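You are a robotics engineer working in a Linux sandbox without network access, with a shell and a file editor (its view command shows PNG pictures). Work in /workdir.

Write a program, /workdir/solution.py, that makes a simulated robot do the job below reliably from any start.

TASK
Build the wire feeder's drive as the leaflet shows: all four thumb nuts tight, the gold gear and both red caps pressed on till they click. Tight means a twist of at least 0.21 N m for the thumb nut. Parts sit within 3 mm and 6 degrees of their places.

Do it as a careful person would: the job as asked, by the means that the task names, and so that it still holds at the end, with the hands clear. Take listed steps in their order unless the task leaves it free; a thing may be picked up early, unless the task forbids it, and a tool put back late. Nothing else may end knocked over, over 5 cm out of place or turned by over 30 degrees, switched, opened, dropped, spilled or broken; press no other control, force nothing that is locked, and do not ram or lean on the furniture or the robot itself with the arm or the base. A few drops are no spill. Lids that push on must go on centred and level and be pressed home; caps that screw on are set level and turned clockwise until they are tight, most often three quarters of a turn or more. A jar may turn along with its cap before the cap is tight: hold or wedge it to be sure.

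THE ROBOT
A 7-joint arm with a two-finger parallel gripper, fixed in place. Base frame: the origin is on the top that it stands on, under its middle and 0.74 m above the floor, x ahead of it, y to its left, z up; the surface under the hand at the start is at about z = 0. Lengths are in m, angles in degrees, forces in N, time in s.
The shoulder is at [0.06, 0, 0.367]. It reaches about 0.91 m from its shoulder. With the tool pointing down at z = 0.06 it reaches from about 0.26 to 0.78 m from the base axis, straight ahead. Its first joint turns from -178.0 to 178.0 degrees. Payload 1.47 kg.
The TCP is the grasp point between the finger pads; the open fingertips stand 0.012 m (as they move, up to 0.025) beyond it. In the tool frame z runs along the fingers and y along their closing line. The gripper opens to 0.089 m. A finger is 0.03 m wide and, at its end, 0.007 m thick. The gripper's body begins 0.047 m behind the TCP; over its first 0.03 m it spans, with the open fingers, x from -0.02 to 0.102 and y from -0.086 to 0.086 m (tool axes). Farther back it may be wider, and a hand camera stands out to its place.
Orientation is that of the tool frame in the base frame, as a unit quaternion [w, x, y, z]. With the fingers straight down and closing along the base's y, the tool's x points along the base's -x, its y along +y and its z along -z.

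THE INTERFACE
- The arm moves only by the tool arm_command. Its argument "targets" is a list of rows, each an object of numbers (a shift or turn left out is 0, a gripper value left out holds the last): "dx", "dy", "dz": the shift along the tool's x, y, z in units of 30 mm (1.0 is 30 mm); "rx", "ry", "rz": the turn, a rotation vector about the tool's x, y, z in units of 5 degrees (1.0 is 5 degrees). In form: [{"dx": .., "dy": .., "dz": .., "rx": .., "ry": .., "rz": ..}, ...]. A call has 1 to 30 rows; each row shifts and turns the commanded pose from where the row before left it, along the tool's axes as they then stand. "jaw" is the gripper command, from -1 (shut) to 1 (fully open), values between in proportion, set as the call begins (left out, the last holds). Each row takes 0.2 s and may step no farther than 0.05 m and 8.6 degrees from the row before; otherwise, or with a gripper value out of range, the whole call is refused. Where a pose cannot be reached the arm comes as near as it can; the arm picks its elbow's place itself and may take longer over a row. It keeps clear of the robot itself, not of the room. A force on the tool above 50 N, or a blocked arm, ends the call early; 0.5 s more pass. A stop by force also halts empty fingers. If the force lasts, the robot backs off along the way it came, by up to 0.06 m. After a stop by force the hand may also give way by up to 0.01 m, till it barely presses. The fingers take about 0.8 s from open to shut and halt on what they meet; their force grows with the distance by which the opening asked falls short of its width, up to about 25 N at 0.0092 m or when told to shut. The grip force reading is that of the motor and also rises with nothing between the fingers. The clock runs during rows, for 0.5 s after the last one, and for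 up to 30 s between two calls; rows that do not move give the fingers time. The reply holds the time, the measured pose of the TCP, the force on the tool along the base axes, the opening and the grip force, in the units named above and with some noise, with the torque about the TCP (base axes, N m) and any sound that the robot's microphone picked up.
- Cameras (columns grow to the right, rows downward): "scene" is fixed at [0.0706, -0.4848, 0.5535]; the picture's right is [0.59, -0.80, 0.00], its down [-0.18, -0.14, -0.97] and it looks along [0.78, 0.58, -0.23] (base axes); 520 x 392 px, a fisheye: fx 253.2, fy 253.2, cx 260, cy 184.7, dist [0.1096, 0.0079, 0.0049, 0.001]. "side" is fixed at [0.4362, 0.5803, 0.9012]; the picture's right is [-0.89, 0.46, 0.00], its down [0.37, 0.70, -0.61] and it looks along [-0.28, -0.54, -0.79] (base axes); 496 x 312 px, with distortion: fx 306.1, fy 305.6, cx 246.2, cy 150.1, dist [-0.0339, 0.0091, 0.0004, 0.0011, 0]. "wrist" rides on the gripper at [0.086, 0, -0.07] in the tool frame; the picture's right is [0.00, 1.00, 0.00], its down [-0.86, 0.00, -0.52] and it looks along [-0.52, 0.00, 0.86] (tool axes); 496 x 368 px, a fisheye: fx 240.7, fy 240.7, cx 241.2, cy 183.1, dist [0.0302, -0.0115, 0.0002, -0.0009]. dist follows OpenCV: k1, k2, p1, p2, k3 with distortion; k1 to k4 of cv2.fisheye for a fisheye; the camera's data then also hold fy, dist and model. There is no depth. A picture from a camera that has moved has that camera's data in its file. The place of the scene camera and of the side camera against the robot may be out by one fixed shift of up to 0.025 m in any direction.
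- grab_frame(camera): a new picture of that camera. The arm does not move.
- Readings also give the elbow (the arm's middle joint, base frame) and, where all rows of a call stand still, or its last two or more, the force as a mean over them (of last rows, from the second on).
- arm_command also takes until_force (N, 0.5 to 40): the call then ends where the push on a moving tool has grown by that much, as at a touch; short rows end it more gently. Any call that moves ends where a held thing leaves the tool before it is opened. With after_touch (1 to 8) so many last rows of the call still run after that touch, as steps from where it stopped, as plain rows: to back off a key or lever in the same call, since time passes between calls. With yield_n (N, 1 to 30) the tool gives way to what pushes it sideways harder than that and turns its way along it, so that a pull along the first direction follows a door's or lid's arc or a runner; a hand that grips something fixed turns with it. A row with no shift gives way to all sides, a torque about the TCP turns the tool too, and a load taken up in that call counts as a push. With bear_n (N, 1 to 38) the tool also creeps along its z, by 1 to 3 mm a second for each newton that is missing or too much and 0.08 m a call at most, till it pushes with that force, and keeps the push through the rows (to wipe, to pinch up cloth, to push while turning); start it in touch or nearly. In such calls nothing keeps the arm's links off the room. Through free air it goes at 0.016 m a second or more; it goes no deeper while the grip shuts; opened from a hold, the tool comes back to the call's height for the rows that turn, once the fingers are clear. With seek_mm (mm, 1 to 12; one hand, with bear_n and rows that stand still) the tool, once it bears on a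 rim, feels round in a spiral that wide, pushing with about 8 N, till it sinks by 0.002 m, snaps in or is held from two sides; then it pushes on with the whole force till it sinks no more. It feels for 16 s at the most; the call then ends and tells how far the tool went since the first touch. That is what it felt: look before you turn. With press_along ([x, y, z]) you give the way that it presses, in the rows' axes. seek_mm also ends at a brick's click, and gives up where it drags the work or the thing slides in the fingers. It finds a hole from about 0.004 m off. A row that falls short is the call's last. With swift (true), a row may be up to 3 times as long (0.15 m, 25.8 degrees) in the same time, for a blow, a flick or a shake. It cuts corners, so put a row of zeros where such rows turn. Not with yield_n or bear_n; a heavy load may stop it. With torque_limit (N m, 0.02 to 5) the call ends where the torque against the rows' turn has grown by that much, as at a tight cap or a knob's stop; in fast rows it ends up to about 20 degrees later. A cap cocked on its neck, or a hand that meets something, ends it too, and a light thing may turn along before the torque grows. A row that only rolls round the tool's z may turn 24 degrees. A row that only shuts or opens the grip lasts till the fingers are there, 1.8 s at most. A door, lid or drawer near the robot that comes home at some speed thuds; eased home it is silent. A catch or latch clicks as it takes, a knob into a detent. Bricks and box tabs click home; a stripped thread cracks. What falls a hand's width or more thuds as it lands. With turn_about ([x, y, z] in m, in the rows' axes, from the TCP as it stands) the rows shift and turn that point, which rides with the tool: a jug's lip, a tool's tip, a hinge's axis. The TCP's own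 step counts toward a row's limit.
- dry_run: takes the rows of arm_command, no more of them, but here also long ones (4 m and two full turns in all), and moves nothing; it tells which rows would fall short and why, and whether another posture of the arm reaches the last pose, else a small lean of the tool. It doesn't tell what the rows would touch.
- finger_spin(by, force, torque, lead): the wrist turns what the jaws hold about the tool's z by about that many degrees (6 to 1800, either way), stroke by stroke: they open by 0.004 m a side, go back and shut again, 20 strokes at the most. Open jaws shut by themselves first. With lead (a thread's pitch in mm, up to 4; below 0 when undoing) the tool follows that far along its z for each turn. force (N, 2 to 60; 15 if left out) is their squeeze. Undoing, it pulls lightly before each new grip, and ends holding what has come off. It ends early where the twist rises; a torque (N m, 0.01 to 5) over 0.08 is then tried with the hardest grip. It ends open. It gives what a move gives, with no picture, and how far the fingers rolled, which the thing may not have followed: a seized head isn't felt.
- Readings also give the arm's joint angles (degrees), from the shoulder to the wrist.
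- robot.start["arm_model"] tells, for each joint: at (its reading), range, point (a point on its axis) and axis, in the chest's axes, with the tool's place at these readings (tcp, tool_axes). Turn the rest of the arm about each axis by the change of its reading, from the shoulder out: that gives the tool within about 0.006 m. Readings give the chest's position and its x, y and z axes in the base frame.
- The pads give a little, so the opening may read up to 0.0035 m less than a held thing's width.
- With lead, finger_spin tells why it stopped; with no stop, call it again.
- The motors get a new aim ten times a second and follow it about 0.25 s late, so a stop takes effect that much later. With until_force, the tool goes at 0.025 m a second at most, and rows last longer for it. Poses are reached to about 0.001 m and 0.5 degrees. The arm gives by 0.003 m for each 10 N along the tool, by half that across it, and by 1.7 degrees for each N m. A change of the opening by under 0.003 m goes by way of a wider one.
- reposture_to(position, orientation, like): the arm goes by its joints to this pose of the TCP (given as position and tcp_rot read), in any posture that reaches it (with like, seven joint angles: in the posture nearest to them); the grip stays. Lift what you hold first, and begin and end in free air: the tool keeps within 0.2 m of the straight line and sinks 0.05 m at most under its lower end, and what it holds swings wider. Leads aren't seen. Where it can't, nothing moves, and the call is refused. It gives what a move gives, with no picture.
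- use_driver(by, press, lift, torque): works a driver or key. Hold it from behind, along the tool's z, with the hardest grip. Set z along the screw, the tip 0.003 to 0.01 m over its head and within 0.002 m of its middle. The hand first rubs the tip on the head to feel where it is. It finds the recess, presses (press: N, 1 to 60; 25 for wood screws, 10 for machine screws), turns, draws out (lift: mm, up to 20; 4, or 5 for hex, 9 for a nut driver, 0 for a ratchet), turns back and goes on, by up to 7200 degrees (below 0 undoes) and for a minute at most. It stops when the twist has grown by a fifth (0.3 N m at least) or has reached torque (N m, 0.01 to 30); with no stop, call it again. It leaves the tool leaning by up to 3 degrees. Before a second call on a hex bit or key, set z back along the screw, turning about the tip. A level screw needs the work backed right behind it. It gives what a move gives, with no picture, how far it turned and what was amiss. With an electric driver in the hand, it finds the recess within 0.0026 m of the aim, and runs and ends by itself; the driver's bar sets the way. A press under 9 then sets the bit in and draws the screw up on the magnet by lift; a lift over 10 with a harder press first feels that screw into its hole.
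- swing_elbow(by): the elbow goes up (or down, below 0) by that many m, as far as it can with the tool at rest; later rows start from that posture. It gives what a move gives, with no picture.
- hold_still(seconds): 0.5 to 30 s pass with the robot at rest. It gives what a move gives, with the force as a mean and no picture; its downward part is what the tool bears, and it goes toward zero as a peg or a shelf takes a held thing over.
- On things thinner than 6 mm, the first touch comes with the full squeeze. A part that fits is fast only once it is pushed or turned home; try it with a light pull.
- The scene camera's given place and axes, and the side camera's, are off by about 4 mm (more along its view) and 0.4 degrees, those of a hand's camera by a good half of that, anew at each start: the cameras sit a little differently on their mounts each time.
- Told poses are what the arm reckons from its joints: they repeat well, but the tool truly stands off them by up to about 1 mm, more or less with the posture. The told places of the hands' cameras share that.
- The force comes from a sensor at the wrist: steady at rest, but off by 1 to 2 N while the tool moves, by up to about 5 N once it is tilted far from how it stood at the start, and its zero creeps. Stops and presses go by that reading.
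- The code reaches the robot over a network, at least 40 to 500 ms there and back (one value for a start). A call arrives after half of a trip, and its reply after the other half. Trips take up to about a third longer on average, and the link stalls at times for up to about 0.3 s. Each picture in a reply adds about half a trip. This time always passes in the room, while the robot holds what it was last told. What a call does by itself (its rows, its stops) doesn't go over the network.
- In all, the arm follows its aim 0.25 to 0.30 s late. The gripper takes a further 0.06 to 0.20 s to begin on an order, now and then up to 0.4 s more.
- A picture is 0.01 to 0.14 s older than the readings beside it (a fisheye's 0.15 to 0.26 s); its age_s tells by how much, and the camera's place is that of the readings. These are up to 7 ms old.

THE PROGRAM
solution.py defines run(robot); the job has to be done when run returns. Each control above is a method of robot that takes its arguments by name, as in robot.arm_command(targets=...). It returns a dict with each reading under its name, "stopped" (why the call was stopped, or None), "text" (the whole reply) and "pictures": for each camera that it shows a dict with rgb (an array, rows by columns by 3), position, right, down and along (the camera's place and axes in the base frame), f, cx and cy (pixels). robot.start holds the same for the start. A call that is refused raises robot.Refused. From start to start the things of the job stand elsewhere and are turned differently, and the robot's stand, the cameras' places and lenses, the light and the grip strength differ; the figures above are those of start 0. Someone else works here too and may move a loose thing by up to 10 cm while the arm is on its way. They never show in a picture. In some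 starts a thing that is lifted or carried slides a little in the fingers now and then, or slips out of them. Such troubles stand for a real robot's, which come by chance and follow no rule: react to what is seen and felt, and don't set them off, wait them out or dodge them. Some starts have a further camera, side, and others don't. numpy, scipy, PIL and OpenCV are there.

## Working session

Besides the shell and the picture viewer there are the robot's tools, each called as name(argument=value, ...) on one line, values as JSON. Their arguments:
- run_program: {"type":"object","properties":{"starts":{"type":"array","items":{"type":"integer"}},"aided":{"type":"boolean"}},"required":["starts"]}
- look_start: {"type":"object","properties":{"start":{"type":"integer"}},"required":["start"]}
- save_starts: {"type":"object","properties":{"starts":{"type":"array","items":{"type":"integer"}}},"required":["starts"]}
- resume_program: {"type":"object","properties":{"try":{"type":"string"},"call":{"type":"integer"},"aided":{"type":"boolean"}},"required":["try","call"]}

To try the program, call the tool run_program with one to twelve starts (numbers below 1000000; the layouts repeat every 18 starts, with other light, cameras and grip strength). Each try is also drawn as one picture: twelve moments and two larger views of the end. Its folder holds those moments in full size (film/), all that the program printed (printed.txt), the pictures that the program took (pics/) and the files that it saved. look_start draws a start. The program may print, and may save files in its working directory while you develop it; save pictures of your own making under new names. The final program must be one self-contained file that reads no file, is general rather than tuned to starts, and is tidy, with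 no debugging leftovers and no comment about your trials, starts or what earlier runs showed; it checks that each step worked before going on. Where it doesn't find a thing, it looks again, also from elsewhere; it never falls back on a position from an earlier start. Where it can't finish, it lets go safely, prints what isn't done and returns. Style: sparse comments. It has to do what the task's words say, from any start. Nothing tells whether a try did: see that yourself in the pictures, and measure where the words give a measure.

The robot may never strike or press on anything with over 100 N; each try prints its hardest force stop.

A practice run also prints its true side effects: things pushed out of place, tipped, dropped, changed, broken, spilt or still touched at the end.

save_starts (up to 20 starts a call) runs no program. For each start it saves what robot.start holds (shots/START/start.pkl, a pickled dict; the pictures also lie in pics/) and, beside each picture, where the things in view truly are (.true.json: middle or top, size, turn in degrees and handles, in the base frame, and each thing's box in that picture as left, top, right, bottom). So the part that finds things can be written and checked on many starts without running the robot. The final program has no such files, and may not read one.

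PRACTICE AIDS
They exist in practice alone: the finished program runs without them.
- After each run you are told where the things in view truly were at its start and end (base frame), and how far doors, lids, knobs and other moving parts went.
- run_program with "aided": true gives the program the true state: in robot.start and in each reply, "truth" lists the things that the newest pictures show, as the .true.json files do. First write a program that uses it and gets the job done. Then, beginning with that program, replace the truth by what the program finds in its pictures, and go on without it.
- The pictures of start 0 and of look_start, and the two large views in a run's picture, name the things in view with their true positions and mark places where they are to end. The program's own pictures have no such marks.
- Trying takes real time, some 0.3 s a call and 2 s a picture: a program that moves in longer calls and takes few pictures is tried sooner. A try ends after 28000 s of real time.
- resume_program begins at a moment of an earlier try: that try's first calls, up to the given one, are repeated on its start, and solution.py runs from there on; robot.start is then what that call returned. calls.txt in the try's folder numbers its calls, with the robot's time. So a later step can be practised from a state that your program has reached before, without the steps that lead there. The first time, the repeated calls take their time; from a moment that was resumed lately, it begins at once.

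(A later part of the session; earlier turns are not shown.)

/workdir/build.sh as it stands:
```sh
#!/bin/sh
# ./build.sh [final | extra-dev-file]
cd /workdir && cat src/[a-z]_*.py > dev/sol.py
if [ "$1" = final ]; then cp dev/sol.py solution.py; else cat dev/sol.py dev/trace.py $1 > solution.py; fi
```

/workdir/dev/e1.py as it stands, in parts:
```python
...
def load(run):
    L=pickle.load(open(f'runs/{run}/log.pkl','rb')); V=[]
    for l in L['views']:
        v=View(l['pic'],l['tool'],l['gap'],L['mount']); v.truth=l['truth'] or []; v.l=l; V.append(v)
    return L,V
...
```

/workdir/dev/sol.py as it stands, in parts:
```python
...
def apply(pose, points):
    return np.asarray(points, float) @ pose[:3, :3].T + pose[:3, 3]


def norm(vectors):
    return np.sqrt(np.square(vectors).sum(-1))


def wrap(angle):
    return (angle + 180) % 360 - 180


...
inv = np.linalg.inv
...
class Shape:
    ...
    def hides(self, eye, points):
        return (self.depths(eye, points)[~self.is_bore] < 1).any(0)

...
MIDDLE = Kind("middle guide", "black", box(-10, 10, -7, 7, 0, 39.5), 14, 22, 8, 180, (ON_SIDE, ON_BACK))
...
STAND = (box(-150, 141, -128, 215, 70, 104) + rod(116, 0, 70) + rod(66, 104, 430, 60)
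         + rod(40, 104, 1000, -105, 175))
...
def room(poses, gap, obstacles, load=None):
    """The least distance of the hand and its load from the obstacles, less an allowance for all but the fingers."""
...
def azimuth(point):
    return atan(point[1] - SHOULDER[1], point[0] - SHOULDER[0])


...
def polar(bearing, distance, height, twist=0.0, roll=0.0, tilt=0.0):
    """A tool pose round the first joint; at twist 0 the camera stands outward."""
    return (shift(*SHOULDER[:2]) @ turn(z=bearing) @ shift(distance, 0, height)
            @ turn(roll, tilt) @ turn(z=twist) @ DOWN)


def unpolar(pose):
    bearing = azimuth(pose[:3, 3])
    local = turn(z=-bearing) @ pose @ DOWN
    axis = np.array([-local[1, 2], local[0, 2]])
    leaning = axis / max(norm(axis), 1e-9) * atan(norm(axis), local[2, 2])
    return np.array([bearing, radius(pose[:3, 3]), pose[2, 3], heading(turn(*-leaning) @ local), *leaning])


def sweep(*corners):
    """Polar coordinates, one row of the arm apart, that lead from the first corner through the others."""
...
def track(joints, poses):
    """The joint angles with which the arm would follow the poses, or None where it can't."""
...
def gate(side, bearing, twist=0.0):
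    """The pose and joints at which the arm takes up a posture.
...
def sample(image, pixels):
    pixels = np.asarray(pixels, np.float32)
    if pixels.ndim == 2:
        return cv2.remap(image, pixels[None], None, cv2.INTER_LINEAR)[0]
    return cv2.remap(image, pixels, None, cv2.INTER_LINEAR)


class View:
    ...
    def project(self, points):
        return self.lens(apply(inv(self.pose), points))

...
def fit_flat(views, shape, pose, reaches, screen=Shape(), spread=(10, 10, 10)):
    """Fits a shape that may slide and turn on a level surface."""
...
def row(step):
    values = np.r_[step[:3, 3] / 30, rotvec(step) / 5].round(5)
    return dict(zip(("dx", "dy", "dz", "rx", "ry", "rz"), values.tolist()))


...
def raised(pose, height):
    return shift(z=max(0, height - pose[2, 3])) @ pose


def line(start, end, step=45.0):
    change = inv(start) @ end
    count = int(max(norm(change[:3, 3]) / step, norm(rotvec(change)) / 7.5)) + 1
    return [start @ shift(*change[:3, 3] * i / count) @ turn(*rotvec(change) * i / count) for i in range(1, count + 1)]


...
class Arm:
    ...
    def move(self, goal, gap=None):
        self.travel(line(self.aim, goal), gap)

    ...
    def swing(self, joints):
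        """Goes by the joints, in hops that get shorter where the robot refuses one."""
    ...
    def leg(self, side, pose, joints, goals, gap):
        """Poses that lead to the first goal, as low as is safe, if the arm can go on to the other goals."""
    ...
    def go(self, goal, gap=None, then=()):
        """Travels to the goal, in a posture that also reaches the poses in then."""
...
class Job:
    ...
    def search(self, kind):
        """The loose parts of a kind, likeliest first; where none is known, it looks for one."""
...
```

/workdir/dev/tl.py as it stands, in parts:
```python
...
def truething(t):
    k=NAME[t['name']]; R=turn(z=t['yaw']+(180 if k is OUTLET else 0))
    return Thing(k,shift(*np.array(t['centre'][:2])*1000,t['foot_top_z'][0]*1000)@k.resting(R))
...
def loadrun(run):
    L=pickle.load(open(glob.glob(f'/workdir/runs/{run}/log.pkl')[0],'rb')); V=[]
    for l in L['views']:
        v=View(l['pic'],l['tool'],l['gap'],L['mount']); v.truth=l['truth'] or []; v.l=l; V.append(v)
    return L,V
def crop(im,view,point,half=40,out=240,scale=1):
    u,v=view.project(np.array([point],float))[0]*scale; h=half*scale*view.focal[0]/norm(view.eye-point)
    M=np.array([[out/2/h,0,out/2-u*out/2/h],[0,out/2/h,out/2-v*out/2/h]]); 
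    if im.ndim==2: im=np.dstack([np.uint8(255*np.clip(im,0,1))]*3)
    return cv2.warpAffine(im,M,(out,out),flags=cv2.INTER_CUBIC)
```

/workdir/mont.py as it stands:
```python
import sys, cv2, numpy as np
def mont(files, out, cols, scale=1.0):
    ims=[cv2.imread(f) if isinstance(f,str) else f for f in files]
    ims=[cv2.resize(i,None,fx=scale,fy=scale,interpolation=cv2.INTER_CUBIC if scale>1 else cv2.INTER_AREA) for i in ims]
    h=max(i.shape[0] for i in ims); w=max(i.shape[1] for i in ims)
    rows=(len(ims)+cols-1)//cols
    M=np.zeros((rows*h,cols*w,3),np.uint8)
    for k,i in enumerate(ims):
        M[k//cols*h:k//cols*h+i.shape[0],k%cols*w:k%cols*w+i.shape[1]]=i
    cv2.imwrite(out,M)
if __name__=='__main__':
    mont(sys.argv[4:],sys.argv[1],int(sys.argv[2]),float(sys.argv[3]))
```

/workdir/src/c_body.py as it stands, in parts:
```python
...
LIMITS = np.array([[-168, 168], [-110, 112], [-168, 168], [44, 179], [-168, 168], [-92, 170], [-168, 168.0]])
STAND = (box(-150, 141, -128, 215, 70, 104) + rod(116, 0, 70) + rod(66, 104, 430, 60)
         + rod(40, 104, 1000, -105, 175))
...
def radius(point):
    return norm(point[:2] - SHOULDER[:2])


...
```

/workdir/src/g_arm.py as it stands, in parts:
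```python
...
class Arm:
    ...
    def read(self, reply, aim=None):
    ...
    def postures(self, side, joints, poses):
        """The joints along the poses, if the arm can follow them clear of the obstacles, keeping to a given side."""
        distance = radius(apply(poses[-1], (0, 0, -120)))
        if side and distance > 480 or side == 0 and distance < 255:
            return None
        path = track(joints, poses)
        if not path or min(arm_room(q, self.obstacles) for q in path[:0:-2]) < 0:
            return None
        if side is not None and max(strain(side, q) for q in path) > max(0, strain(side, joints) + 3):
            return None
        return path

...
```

View /workdir/pics/a.png

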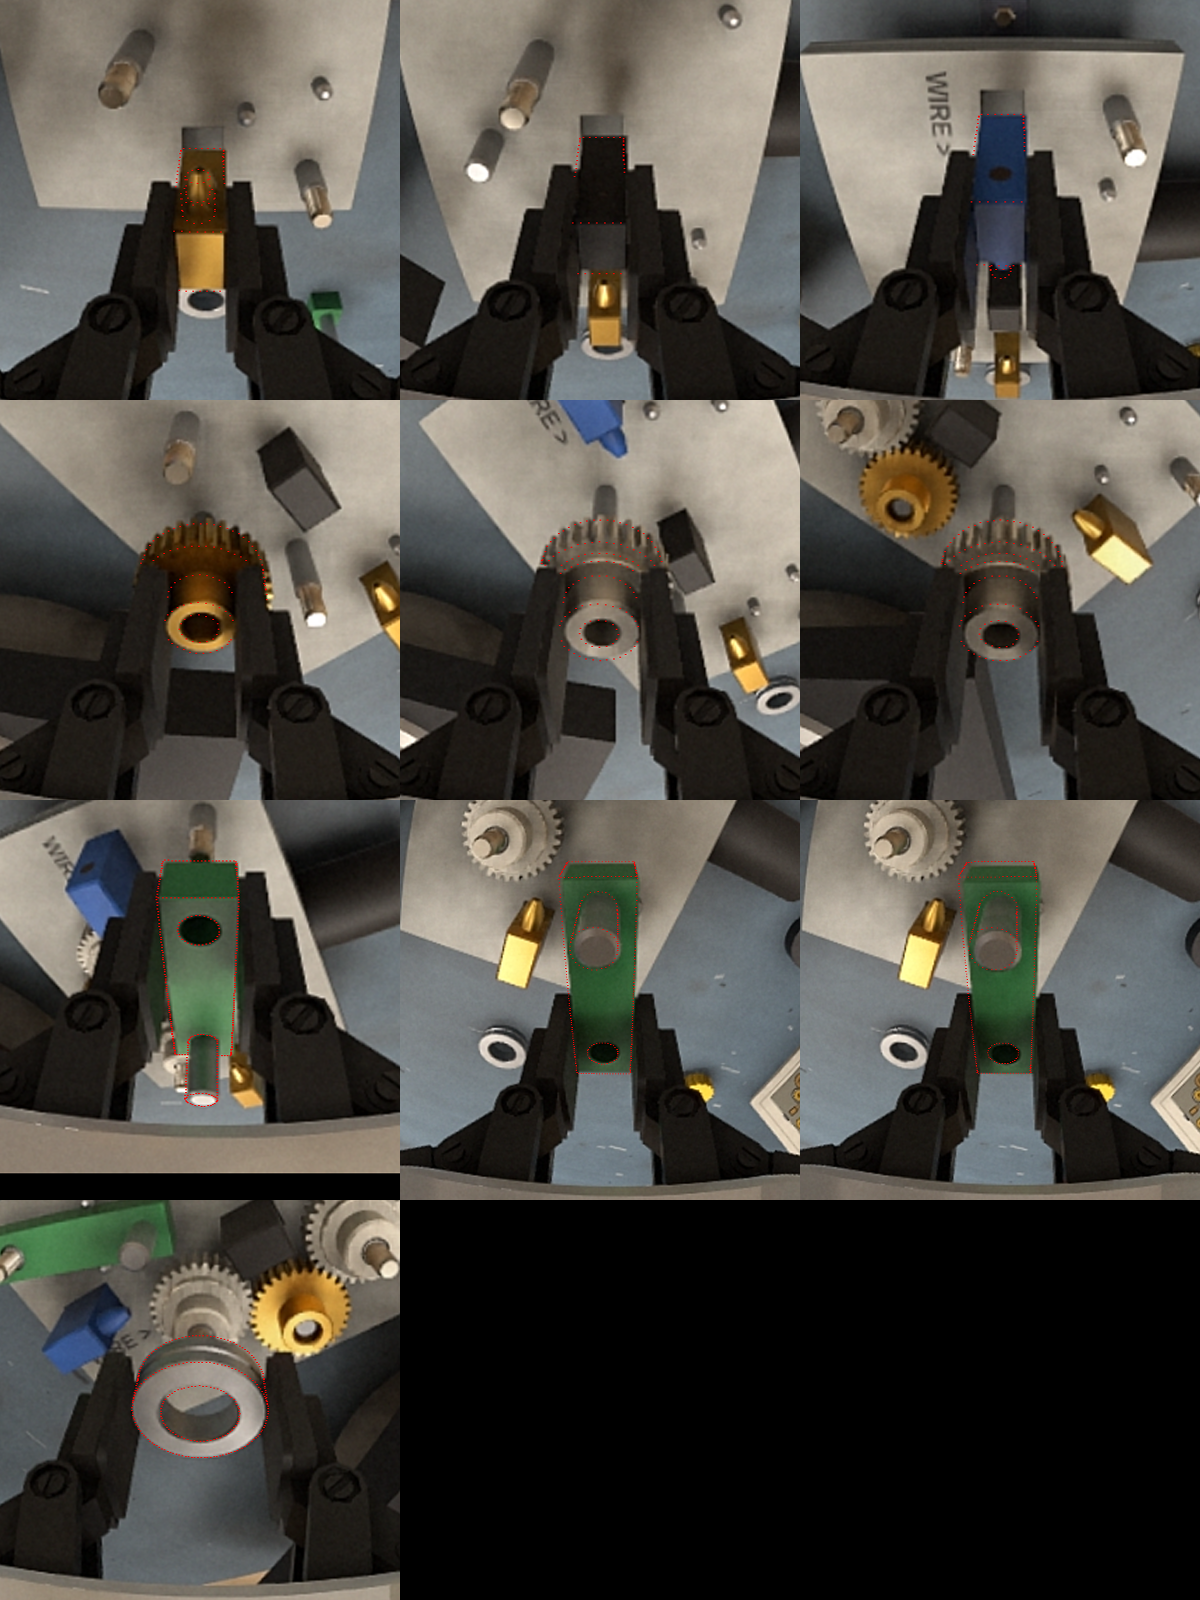

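```bash
cd /workdir && cat > dev/r3.py <<'EOF'
from tl import *
ims=[]
for run in ('016_start2','016_start6','017_start20','017_start31','020_start59','020_start63','020_start69'):
    L,V=loadrun(run); I=[]
    for v in V:
        for t in v.truth:
            if t['name']=='middle guide':
                c=1000*np.array(t['centre']); d=norm(c-v.eye)
                u=v.project(c[None])[0]
                if norm(u-v.centre)<200 and 30<u[1]<330 and not v.hand.hides(v.eye,[c])[0] and abs(c[2]-58)>3:
                    im=crop(v.rgb[...,::-1].copy(),v,c,28,240); g=np.uint8(255*np.clip(im/110.,0,1)**0.6)
                    I.append((d*(0.8 if t.get('tilt',0)>20 else 1),t.get('tilt'),g))
    I.sort(key=lambda a:a[0]); ims+=I[:3 if '017' in run else 2]
print([(round(a),b) for a,b,c in ims])
mont([c for a,b,c in ims[:16]],'pics/a.png',4)
EOF
OPENBLAS_NUM_THREADS=1 python3 dev/r3.py
```

```text
[(127, 0), (169, 0), (130, 0), (173, 0), (141, 90), (199, 90), (203, 90), (144, 90), (170, 0), (181, 0), (132, 1), (174, 0), (128, 0), (169, 0), (121, 0), (146, 0)]
```

View /workdir/pics/a.png

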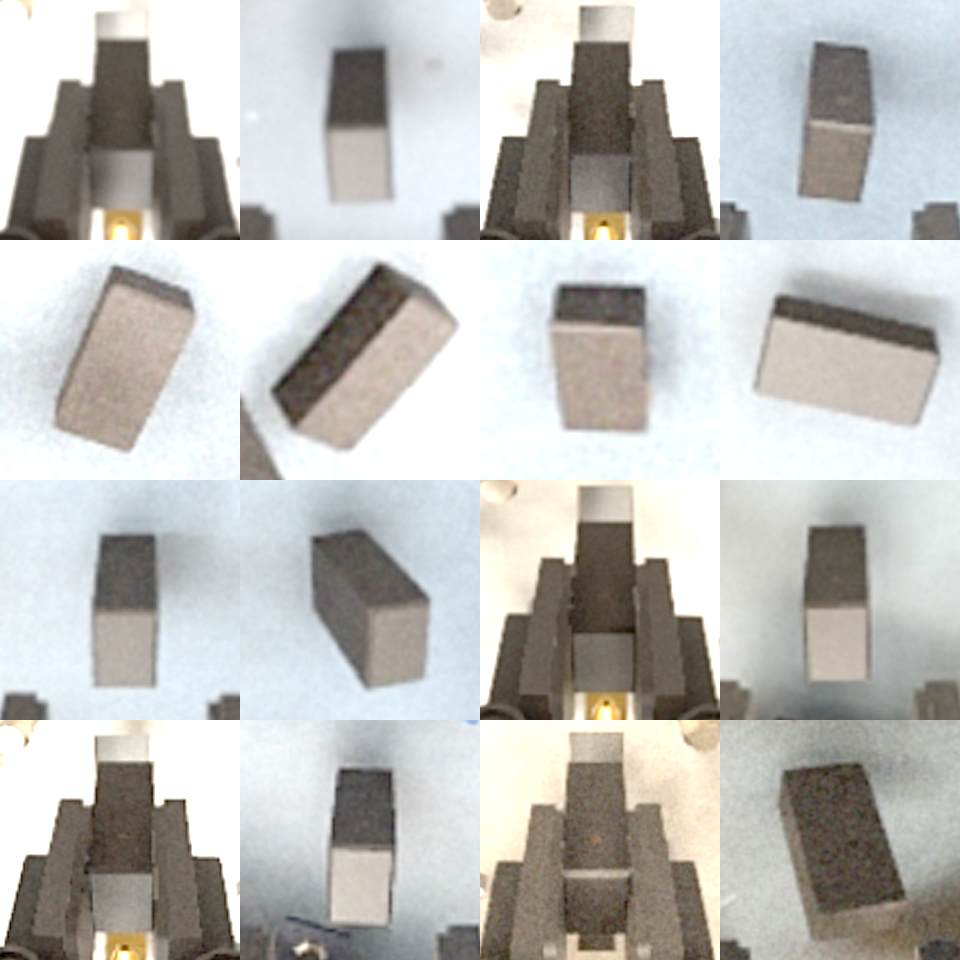

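```bash
cd /workdir && cat > dev/r5.py <<'EOF'
from tl import *
ims=[]
for run in ('016_start2','016_start6','017_start20','017_start31','020_start59','020_start63','020_start69'):
    L,V=loadrun(run)
    for v in V:
        for t in v.truth:
            if t['name']=='middle guide' and t.get('tilt',0)<3:
                th=truething(t); c=th.middle; d=norm(c-v.eye)
                if d<180 and abs(c[2]-58)>3 and not v.hand.hides(v.eye,[c])[0]:
                    pose,_=fit_flat([v],MIDDLE.shape,th.pose,(3,2,2))
                    e=apply(inv(pose),v.eye); s=np.sign(e[0])
                    y,z=np.meshgrid(np.arange(-9,9.1,.25),np.arange(43,-4,-.25))
                    f=sample(v.rgb.astype(np.float32),v.project(apply(pose,np.dstack([10*s+0*y,y,z]))))
                    def dot(h): 
                        r=np.hypot(y,(z-h)*.6); return f[r<1.0].mean(0)-f[(r>2)&(r<3.2)].mean(0)
                    print(run,round(d),'face',f[(abs(y)<5)&(abs(z-20)<15)].mean(0).round(),'dot',dot(32).round(1),'other',dot(7.5).round(1),'noise',np.std([dot(h) for h in range(6,27,2)],0).round(1))
                    ims.append(np.uint8(np.clip((f-np.median(f))*6+110,0,255))[...,::-1])
mont(ims,'pics/a.png',len(ims),1.5)
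EOF
OPENBLAS_NUM_THREADS=1 python3 dev/r5.py
```

```text
016_start2 169 face [15. 14. 13.] dot [-0.7 -1.  -0.9] other [-0.6 -0.4 -0.7] noise [0.8 0.6 0.8]
016_start2 127 face [19. 16. 13.] dot [0.7 0.7 0.6] other [-0.3 -0.   0. ] noise [0.6 0.4 0.4]
016_start6 173 face [26. 24. 23.] dot [4.3 3.  3. ] other [-2.6 -3.2 -4.2] noise [3.  3.1 3.2]
016_start6 131 face [18. 15. 12.] dot [0.5 0.9 1. ] other [0.8 0.4 0.8] noise [0.6 0.7 0.7]
017_start31 170 face [20. 19. 18.] dot [-0.4 -0.2  0.1] other [ 0.1 -0.1  0.2] noise [0.9 1.1 0.9]
020_start59 175 face [21. 18. 15.] dot [-1.  -0.4 -0.6] other [0.7 1.  1. ] noise [0.6 0.5 0.5]
020_start59 132 face [18. 14. 10.] dot [-0.2  0.2 -0. ] other [-0.1  0.3  0.1] noise [0.6 0.6 0.5]
020_start63 169 face [19. 17. 17.] dot [-0.5 -0.1 -1.2] other [1.9 2.1 2.4] noise [1.2 0.9 1.2]
020_start63 128 face [20. 16. 12.] dot [ 0.3 -0.1 -0.5] other [-0.3 -1.2 -0.7] noise [0.6 0.8 0.7]
020_start69 146 face [37. 32. 26.] dot [ 0.5  0.5 -0.1] other [-2.6 -2.2 -2.6] noise [1.8 1.3 1.8]
020_start69 158 face [26. 25. 21.] dot [-0.4  0.4  0.1] other [-2.8 -2.4 -2.5] noise [1.1 1.2 1.3]
020_start69 163 face [29. 26. 22.] dot [4.6 2.4 1.8] other [ 0.9 -0.3 -0.6] noise [2.5 2.7 2.8]
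020_start69 122 face [30. 25. 19.] dot [3.6 1.7 0.7] other [-1.3 -2.4 -1.1] noise [1.2 1.4 1.2]
```

View /workdir/pics/a.png

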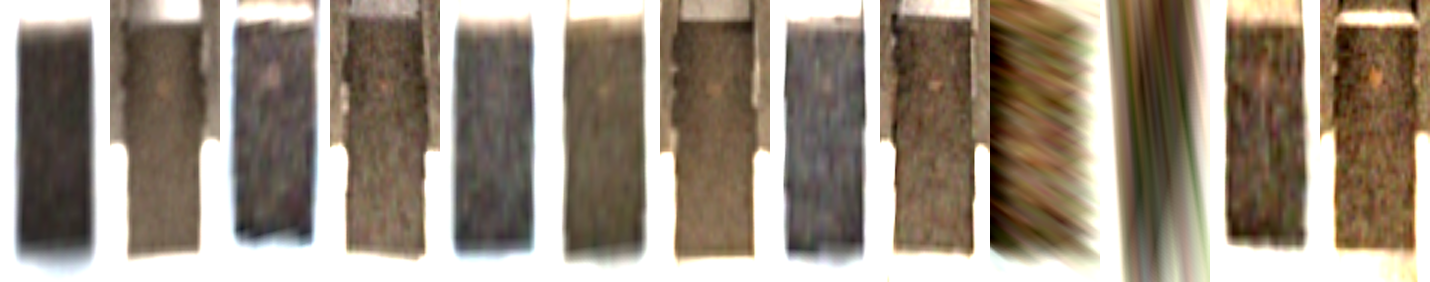

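```bash
cd /workdir && cat > dev/t4.py <<'EOF'
def DEV(job):
    arm = job.arm; out = []; R = arm.robot._r
    arm.move(raised(arm.aim, 410), 35); b = azimuth(arm.pose[:3, 3])
    arm.swing(track([b, -5, 0, 115, 0, 70, 0], [polar(b, 400, 410)])[-1])
    arm.go(polar(0, 300, 250)); arm.swing(gate(0, 0)[1])
    side = 1 if R.start['position'][1] > 0 else -1
    arm.swing(gate(side, 0)[1])
    for bearing in (0, 33, -33):
        arm.swing(gate(side, bearing)[1])
        for r in (150, 165, 180, 200):
            txt = ''
            for twist in range(-150, 181, 30):
                goals = [polar(bearing, r, 130, twist), polar(bearing, r, 30, twist)]
                pred = bool(arm.leg(side, arm.aim, arm.joints, goals, 35))
                e = unpolar(goals[0]); s = unpolar(arm.aim); e[3] = s[3] + arm.joints[6] - wrap(s[3] + arm.joints[6] - e[3])
                poses = [polar(*w) for w in sweep(s, e)]; poses += line(poses[-1], goals[1], 20)
                free = room(goals + [polar(bearing, r, 80, twist)], 35, STAND)
                if len(poses) > 30 or free < 0: txt += '     .'; continue
                o = R.dry_run(targets=[row(inv(a) @ c) for a, c in zip([arm.aim] + poses, poses)])
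                out.append((side, bearing, r, twist, pred, free, [unpolar(p) for p in poses], o['text']))
                txt += ' %s%4s' % ('+' if pred else '-', 'ok' if 'short' not in o['text'] else 'no')
            print(side, bearing, r, txt)
    pickle.dump(out, open('dry.pkl', 'wb'))
EOF
./build.sh dev/t4.py
```

```text
(no output)
```

run_program(starts=[6,5], aided=true)

```text
start 6: the program ran to its end; ended at 26 s after 71 calls; force stops 0; side effects: none; picture: runs/021_start6/film.png
truly, at the start (base frame, m): inlet guide middle [0.564, 0.089, 0.02], turned -48.0 degrees; middle guide middle [0.695, 0.291, 0.02], turned 140.0 degrees; outlet guide middle [0.149, -0.255, 0.02], turned 19.0 degrees; roll gear middle [0.508, 0.282, 0.014], turned -165.0 degrees; grooved roll middle [0.661, 0.349, 0.006], turned 107.0 degrees; pressure arm middle [0.732, 0.415, 0.019], turned -25.0 degrees; pressure roll middle [0.674, 0.143, 0.006], turned -21.0 degrees; roll gear middle [0.443, -0.017, 0.014], turned 2.0 degrees; grooved roll middle [0.553, 0.026, 0.006], turned 9.0 degrees; pressure arm middle [0.208, -0.074, 0.019], turned 16.0 degrees; pressure roll middle [0.347, -0.219, 0.006], turned -18.0 degrees; drive gear middle [0.575, 0.521, 0.012], turned -125.0 degrees; roll cap middle [0.358, 0.304, 0.008], turned 104.0 degrees; thumb nut middle [0.543, 0.232, 0.009], turned 146.0 degrees; thumb nut middle [0.614, 0.213, 0.009], turned -132.0 degrees; roll cap middle [0.224, -0.164, 0.008], turned -140.0 degrees
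truly, at the end (base frame, m): inlet guide middle [0.564, 0.089, 0.02], turned -48.0 degrees; middle guide middle [0.695, 0.291, 0.02], turned 140.0 degrees; outlet guide middle [0.149, -0.255, 0.02], turned 19.0 degrees; roll gear middle [0.508, 0.282, 0.014], turned -165.0 degrees; grooved roll middle [0.661, 0.349, 0.006], turned 107.0 degrees; pressure arm middle [0.732, 0.415, 0.019], turned -25.0 degrees; pressure roll middle [0.674, 0.143, 0.006], turned -21.0 degrees; roll gear middle [0.443, -0.017, 0.014], turned 2.0 degrees; grooved roll middle [0.553, 0.026, 0.006], turned 9.0 degrees; pressure arm middle [0.208, -0.074, 0.019], turned 16.0 degrees; pressure roll middle [0.347, -0.219, 0.006], turned -18.0 degrees; drive gear middle [0.575, 0.521, 0.012], turned -125.0 degrees; roll cap middle [0.358, 0.304, 0.008], turned 104.0 degrees; thumb nut middle [0.543, 0.232, 0.009], turned 146.0 degrees; thumb nut middle [0.614, 0.213, 0.009], turned -132.0 degrees; roll cap middle [0.224, -0.164, 0.008], turned -140.0 degrees
1 0 150      .     .     . +  ok +  ok -  ok -  ok -  ok -  no     .     .     .
1 0 165      .     .     . +  ok +  ok +  ok +  ok +  ok -  ok -  ok     .     .
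1 0 180      .     .     . +  ok +  ok +  ok +  ok +  ok -  ok -  ok     .     .
1 0 200      .     .     . +  ok +  ok +  ok +  ok +  ok +  ok -  ok -  ok     .
1 33 150      .     .     .     . +  ok     .     .     .     .     .     .     .
1 33 165      .     .     . +  ok +  ok     .     .     .     .     .     .     .
1 33 180      .     .     . +  ok +  ok +  ok +  ok +  ok     .     .     .     .
1 33 200      .     .     . +  ok +  ok +  ok +  ok +  ok     .     .     .     .
1 -33 150      .     .     .     .     .     . -  ok     .     .     .     .     .
1 -33 165      .     .     .     .     .     . +  ok +  ok     .     .     .     .
1 -33 180      .     .     . +  ok +  ok +  ok +  ok +  ok -  ok -  ok     .     .
1 -33 200      .     .     . +  ok +  ok +  ok +  ok +  ok +  ok -  ok -  ok     .
sim 24 s, real 27 s, 12 calls

start 5: the program ran to its end; ended at 48 s after 70 calls; force stops 0; side effects: none; picture: runs/021_start5/film.png
truly, at the start (base frame, m): inlet guide middle [-0.013, 0.65, 0.02], turned 115.0 degrees; middle guide middle [0.363, 0.505, 0.02], turned -160.0 degrees; outlet guide middle [0.364, 0.31, 0.02], turned 59.0 degrees; roll gear middle [0.093, 0.458, 0.014], turned 91.0 degrees; grooved roll middle [0.205, 0.668, 0.006], turned 66.0 degrees; pressure arm middle [0.403, 0.675, 0.019], turned -1.0 degrees; pressure roll middle [0.201, 0.741, 0.006], turned -97.0 degrees; roll gear middle [0.203, 0.094, 0.014], turned 46.0 degrees; grooved roll middle [0.243, -0.029, 0.006], turned 57.0 degrees; pressure arm middle [0.237, 0.252, 0.019], turned -122.0 degrees; pressure roll middle [0.34, 0.189, 0.006], turned -84.0 degrees; drive gear middle [0.422, 0.322, 0.012], turned 48.0 degrees; roll cap middle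 [0.177, 0.562, 0.008], turned -8.0 degrees; thumb nut middle [0.368, 0.56, 0.009], turned -85.0 degrees; thumb nut middle [0.315, 0.756, 0.009], turned 32.0 degrees; roll cap middle [0.475, 0.138, 0.008], turned -113.0 degrees
truly, at the end (base frame, m): inlet guide middle [-0.013, 0.65, 0.02], turned 115.0 degrees; middle guide middle [0.363, 0.505, 0.02], turned -160.0 degrees; outlet guide middle [0.364, 0.31, 0.02], turned 59.0 degrees; roll gear middle [0.093, 0.458, 0.014], turned 91.0 degrees; grooved roll middle [0.205, 0.668, 0.006], turned 66.0 degrees; pressure arm middle [0.403, 0.675, 0.019], turned -1.0 degrees; pressure roll middle [0.201, 0.741, 0.006], turned -97.0 degrees; roll gear middle [0.203, 0.094, 0.014], turned 46.0 degrees; grooved roll middle [0.243, -0.029, 0.006], turned 57.0 degrees; pressure arm middle [0.237, 0.252, 0.019], turned -122.0 degrees; pressure roll middle [0.34, 0.189, 0.006], turned -84.0 degrees; drive gear middle [0.422, 0.322, 0.012], turned 48.0 degrees; roll cap middle [0.177, 0.562, 0.008], turned -8.0 degrees; thumb nut middle [0.368, 0.56, 0.009], turned -85.0 degrees; thumb nut middle [0.315, 0.756, 0.009], turned 32.0 degrees; roll cap middle [0.475, 0.138, 0.008], turned -113.0 degrees
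1 0 150      .     .     . +  ok +  ok -  ok -  ok -  ok -  no     .     .     .
1 0 165      .     .     . +  ok +  ok +  ok +  ok +  ok -  ok -  ok     .     .
1 0 180      .     .     . +  ok +  ok +  ok +  ok +  ok -  ok -  ok     .     .
1 0 200      .     .     . +  ok +  ok +  ok +  ok +  ok +  ok -  ok -  ok     .
1 33 150      .     .     .     . +  ok     .     .     .     .     .     .     .
1 33 165      .     .     . +  ok +  ok     .     .     .     .     .     .     .
1 33 180      .     .     . +  ok +  ok +  ok +  ok +  ok     .     .     .     .
1 33 200      .     .     . +  ok +  ok +  ok +  ok +  ok     .     .     .     .
1 -33 150      .     .     .     .     .     . -  ok     .     .     .     .     .
1 -33 165      .     .     .     .     .     . +  ok +  ok     .     .     .     .
1 -33 180      .     .     . +  ok +  ok +  ok +  ok +  ok -  ok -  ok     .     .
1 -33 200      .     .     . +  ok +  ok +  ok +  ok +  ok +  ok -  ok -  ok     .
sim 40 s, real 38 s, 11 calls
```

```bash
cd /workdir && python3 - <<'EOF'
import pickle,collections
o=pickle.load(open('runs/021_start5/dry.pkl','rb'))
print(collections.Counter(x[-1][:330] for x in o).most_common(4))
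EOF
sed -i "s/side = 1 if R.start\['position'\]\[1\] > 0 else -1/side = -1/; s/for r in (150, 165, 180, 200)/for r in (150, 160, 172, 185, 200)/; s/range(-150, 181, 30)/range(-120, 101, 20)/" dev/t4.py; ./build.sh dev/t4.py; grep -n "^115\|^ *115" runs/020_start59/calls.txt | cut -c1-400
```

```text
[('every row is in reach', 58), ("would fall short: row 15, 16, 17, 18, 19 (row 15: the arm would meet the robot's body; short by 0.007 m and 0.0 degrees; another posture of the arm reaches the last pose)", 1)]
115:115 189.4 s arm_command
```

run_program(starts=[59], aided=true)

```text
start 59: the program ran to its end; ended at 32 s after 112 calls; force stops 0; side effects: none; picture: runs/022_start59/film.png
truly, at the start (base frame, m): inlet guide middle [-0.013, 0.65, 0.02], turned 115.0 degrees; middle guide middle [0.363, 0.505, 0.02], turned -160.0 degrees; outlet guide middle [0.364, 0.31, 0.02], turned 59.0 degrees; roll gear middle [0.093, 0.458, 0.014], turned 91.0 degrees; grooved roll middle [0.205, 0.668, 0.006], turned 66.0 degrees; pressure arm middle [0.403, 0.675, 0.019], turned -1.0 degrees; pressure roll middle [0.201, 0.741, 0.006], turned -97.0 degrees; roll gear middle [0.203, 0.094, 0.014], turned 46.0 degrees; grooved roll middle [0.243, -0.029, 0.006], turned 57.0 degrees; pressure arm middle [0.237, 0.252, 0.019], turned -122.0 degrees; pressure roll middle [0.34, 0.189, 0.006], turned -84.0 degrees; drive gear middle [0.422, 0.322, 0.012], turned 48.0 degrees; roll cap middle [0.177, 0.562, 0.008], turned -8.0 degrees; thumb nut middle [0.368, 0.56, 0.009], turned -85.0 degrees; thumb nut middle [0.315, 0.756, 0.009], turned 32.0 degrees; roll cap middle [0.475, 0.138, 0.008], turned -113.0 degrees
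truly, at the end (base frame, m): inlet guide middle [-0.013, 0.65, 0.02], turned 115.0 degrees; middle guide middle [0.363, 0.505, 0.02], turned -160.0 degrees; outlet guide middle [0.364, 0.31, 0.02], turned 59.0 degrees; roll gear middle [0.093, 0.458, 0.014], turned 91.0 degrees; grooved roll middle [0.205, 0.668, 0.006], turned 66.0 degrees; pressure arm middle [0.403, 0.675, 0.019], turned -1.0 degrees; pressure roll middle [0.201, 0.741, 0.006], turned -97.0 degrees; roll gear middle [0.203, 0.094, 0.014], turned 46.0 degrees; grooved roll middle [0.243, -0.029, 0.006], turned 57.0 degrees; pressure arm middle [0.237, 0.252, 0.019], turned -122.0 degrees; pressure roll middle [0.34, 0.189, 0.006], turned -84.0 degrees; drive gear middle [0.422, 0.322, 0.012], turned 48.0 degrees; roll cap middle [0.177, 0.562, 0.008], turned -8.0 degrees; thumb nut middle [0.368, 0.56, 0.009], turned -85.0 degrees; thumb nut middle [0.315, 0.756, 0.009], turned 32.0 degrees; roll cap middle [0.475, 0.138, 0.008], turned -113.0 degrees
-1 0 150      . -  no -  no -  no -  no -  no -  no +  no +  no +  no     .     .
-1 0 160      . -  no -  no -  no +  no +  no +  no +  no +  no +  no     .     .
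-1 0 172  -  no -  no -  no +  no +  no +  no +  no +  no +  no +  no     .     .
-1 0 185  -  ok -  ok +  ok +  ok +  ok +  ok +  ok +  ok +  no +  no     .     .
-1 0 200  -  ok +  ok +  ok +  ok +  ok +  ok +  ok +  ok +  ok +  no     .     .
-1 33 150      .     .     .     . -  no     .     .     .     .     .     .     .
-1 33 160      .     .     .     . +  no +  no     .     .     .     .     .     .
-1 33 172      .     .     . +  no +  no +  no +  no     .     .     .     .     .
-1 33 185  -  ok -  ok +  ok +  ok +  ok +  ok +  ok +  ok +  no +  no     .     .
-1 33 200  -  ok +  ok +  ok +  ok +  ok +  ok +  ok +  ok +  ok +  no     .     .
-1 -33 150      .     .     .     .     .     .     . +  no +  no     .     .     .
-1 -33 160      .     .     .     .     .     .     . +  no +  no     .     .     .
-1 -33 172      .     .     .     .     .     . +  no +  no +  no +  no     .     .
-1 -33 185      . +  ok +  ok +  ok +  ok +  ok +  ok +  ok +  no +  no     .     .
-1 -33 200      . +  ok +  ok +  ok +  ok +  ok +  ok +  ok +  ok +  no     .     .
sim 29 s, real 49 s, 11 calls
```

```bash
cd /workdir && python3 - <<'EOF'
import pickle,collections,re
o=pickle.load(open('runs/022_start59/dry.pkl','rb'))
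for x in o:
    if x[1]==0 and 'short' in x[-1] and x[2]>=172:
        r=int(re.search(r'row (\d+)',x[-1]).group(1)); print(x[2],x[3],x[6][r-1][:4].round(),len(x[6]),x[-1][18:150])
EOF
python3 - <<'EOF'
p='/workdir/src/g_arm.py'; s=open(p).read()
s=s.replace('''        distance = radius(apply(poses[-1], (0, 0, -120)))
        if side and distance > 480 or side == 0 and distance < 255:
            return None
''','''        nearest, farthest = RANGES.get(side, (0, 999))
        if not nearest < radius(apply(poses[-1], (0, 0, -120))) < farthest:
            return None
''')
open(p,'w').write(s)
p='/workdir/src/c_body.py'; s=open(p).read()
s=s.replace('''STAND = (''','''RANGES = {0: (255, 999), 1: (0, 480), -1: (200, 480)}   # how far from the first joint each side is used
STAND = (''')
open(p,'w').write(s)
EOF
./build.sh; OPENBLAS_NUM_THREADS=1 timeout 200 python3 dev/mock.py | cut -c1-160
```

```text
172 -120 [  -0.  172.  113. -120.] 22 row 17, 18, 19, 20, 21, 22 (row 17: the arm would meet the robot's body; short by 0.017 m and 0.0 degrees; another posture of the ar
172 -100 [   0.  172.  130. -100.] 20 row 14, 16 (row 14: the arm would meet the robot's body; short by 0.007 m and 4.0 degrees; another posture of the arm reaches the la
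172 -80 [  0. 172. 130. -80.] 17 row 11, 13 (row 11: the arm would meet the robot's body; short by 0.007 m and 3.0 degrees; another posture of the arm reaches the la
172 -60 [ -0. 172. 113. -60.] 14 row 9, 10, 11, 12, 13, 14 (row 9: the arm would meet the robot's body; short by 0.017 m and 0.0 degrees; another posture of the arm 
172 -40 [  0. 172. 113. -40.] 12 row 7, 8, 9, 10, 11, 12 (row 7: the arm would meet the robot's body; short by 0.017 m and 0.0 degrees; another posture of the arm re
172 -20 [  0. 172. 130. -20.] 10 row 5, 6, 7, 8, 9, 10 (row 5: the arm would meet the robot's body; short by 0.006 m and 1.0 degrees; another posture of the arm reac
172 0 [  0. 172. 130.   0.] 11 row 5, 6, 7, 8, 9, 10, 11 (row 5: the arm would meet the robot's body; short by 0.006 m and 0.0 degrees; another posture of the arm 
172 20 [  0. 172. 130.  20.] 11 row 5 (row 5: the arm would meet the robot's body; short by 0.008 m and 1.0 degrees; another posture of the arm reaches the last pos
172 40 [  0. 172. 130.  40.] 11 row 6, 8 (row 6: the arm would meet the robot's body; short by 0.01 m and 2.0 degrees; another posture of the arm reaches the last p
172 60 [  0. 172. 130.  60.] 15 row 9, 10, 11, 12, 13, 14, 15 (row 9: the arm would meet the robot's body; short by 0.01 m and 3.0 degrees; another posture of the a
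185 40 [  0. 185.  90.  40.] 11 row 8 (row 8: the arm would meet the robot's body; short by 0.02 m and 0.0 degrees; another posture of the arm reaches the last pose
185 60 [  0. 185. 113.  60.] 15 row 10, 11, 12, 13, 14, 15 (row 10: the arm would meet the robot's body; short by 0.017 m and 0.0 degrees; another posture of the ar
200 60 [ -0. 200. 113.  60.] 15 row 10, 11, 12, 13, 14, 15 (row 10: the arm would meet the robot's body; short by 0.009 m and 0.0 degrees; another posture of the ar
layout 0 sim 437 cpu 5 repostures 32 strokes [220, 210, 330, 360]
   pressure arm r=215 [173. 183.  19.] slanted [ 58. 219.  30. 160.  15.  42.]
   pressure arm r=215 [173. 183.  19.] slanted [ 57. 216.  33. -22.  21.  35.]
layout 1 sim 465 cpu 4 repostures 42 strokes [360, 330, 360, 320]
layout 2 sim 403 cpu 3 repostures 28 strokes [370, 350, 360, 330]
layout 3 sim 504 cpu 5 repostures 48 strokes [160, 220, 340, 220]
   middle guide r=343 [394.  78.  20.] slanted [ 13. 356.  34.  37.  19.  15.]
   pressure arm r=213 [  -5. -203.   19.] slanted [-103.  192.   42.   17.   -0.   -0.]
layout 4 sim 497 cpu 4 repostures 51 strokes [250, 230, 290, 340]
layout 5 sim 418 cpu 9 repostures 24 strokes [370, 360, 380, 350]
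   pressure arm r=757 [403. 675.  19.] slanted [ 63. 756.  32. -63. -10. -14.]
   thumb nut r=798 [315. 756.   8.] slanted [ 71. 798.  35.   1.   0. -30.]
   pressure roll r=754 [201. 741.   6.] slanted [ 79. 759.  29.   4.   1. -15.]
layout 6 sim 361 cpu 6 repostures 12 strokes [360, 370, 360, 360]
   drive gear r=733 [575. 521.  12.] slanted [ 45. 737.  41.  10.   3. -15.]
   pressure arm r=165 [208. -74.  19.] slanted [-21. 187.  42.  -3.  -0.   0.]
   pressure arm r=165 [208. -74.  19.] slanted [-21. 187.  42.  37.  -0.  -0.]
   pressure arm r=790 [732. 415.  19.] slanted [ 30. 806.  46.   5.   3. -30.]
layout 7 sim 525 cpu 4 repostures 58 strokes [350, 220, 340]
   pressure arm r=361 [397. 130.  19.] slanted [ 26. 360.  42.  50.  -0.  -0.]
   (none known) thumb nut
layout 8 sim 437 cpu 4 repostures 35 strokes [310, 230, 240, 260]
   pressure arm r=200 [ 160. -173.   19.] slanted [-61. 227.  42.  90.   0.  -0.]
layout 9 sim 427 cpu 3 repostures 37 strokes [270, 230, 330, 330]
layout 10 sim 435 cpu 4 repostures 32 strokes [320, 290, 300, 340]
   pressure arm r=167 [ 128. -152.   19.] slanted [-74. 174.  45. -21.   5.  14.]
   pressure roll r=146 [173.  93.   6.] slanted [ 40. 146.  30. -35.  17.  25.]
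layout 11 sim 432 cpu 4 repostures 32 strokes [280, 310, 350, 350]
   grooved roll r=177 [ 195. -115.    6.] slanted [-41. 173.  29.  24.  -6.  14.]
layout 12 sim 342 cpu 3 repostures 15 strokes [350, 340, 380, 360]
   inlet guide r=750 [ 81. 750.  20.] slanted [ 88. 761.  36. -16.  -4. -14.]
layout 13 sim 439 cpu 4 repostures 33 strokes [280, 300, 360, 330]
   red cap r=387 [441. -69.   8.] slanted [-10. 393.  32.  50.  17.  -4.]
layout 14 sim 402 cpu 4 repostures 29 strokes [220, 180, 210, 180]
   pressure roll r=192 [188. 143.   6.] slanted [ 49. 188.  29. -43.  10.  11.]
layout 15 sim 397 cpu 7 repostures 16 strokes [350, 300, 370, 380]
   middle guide r=164 [184. 107.  20.] slanted [ 40. 163.  37. 177.   9.  30.]
   pressure arm r=238 [161. 215.  19.] slanted [ 70. 255.  46.   9.  -5.  30.]
   pressure arm r=774 [714. 414.  19.] slanted [ 30. 781.  46.   6.   3. -30.]
   thumb nut r=722 [757. 189.   8.] slanted [ 15. 727.  34.   5.   1. -15.]
layout 16 sim 473 cpu 4 repostures 45 strokes [290, 320, 350, 320]
layout 17 sim 521 cpu 5 repostures 54 strokes [360, 230, 240, 340]
   grooved roll r=273 [127. 265.   6.] slanted [ 76. 268.  29.  12.  -3.  15.]
   grooved roll r=273 [127. 265.   6.] slanted [ 76. 268.  29.  -8.   2.  15.]
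   pressure roll r=346 [362. 168.   6.] slanted [  30.  350.   33. -110.   17.    2.]
```

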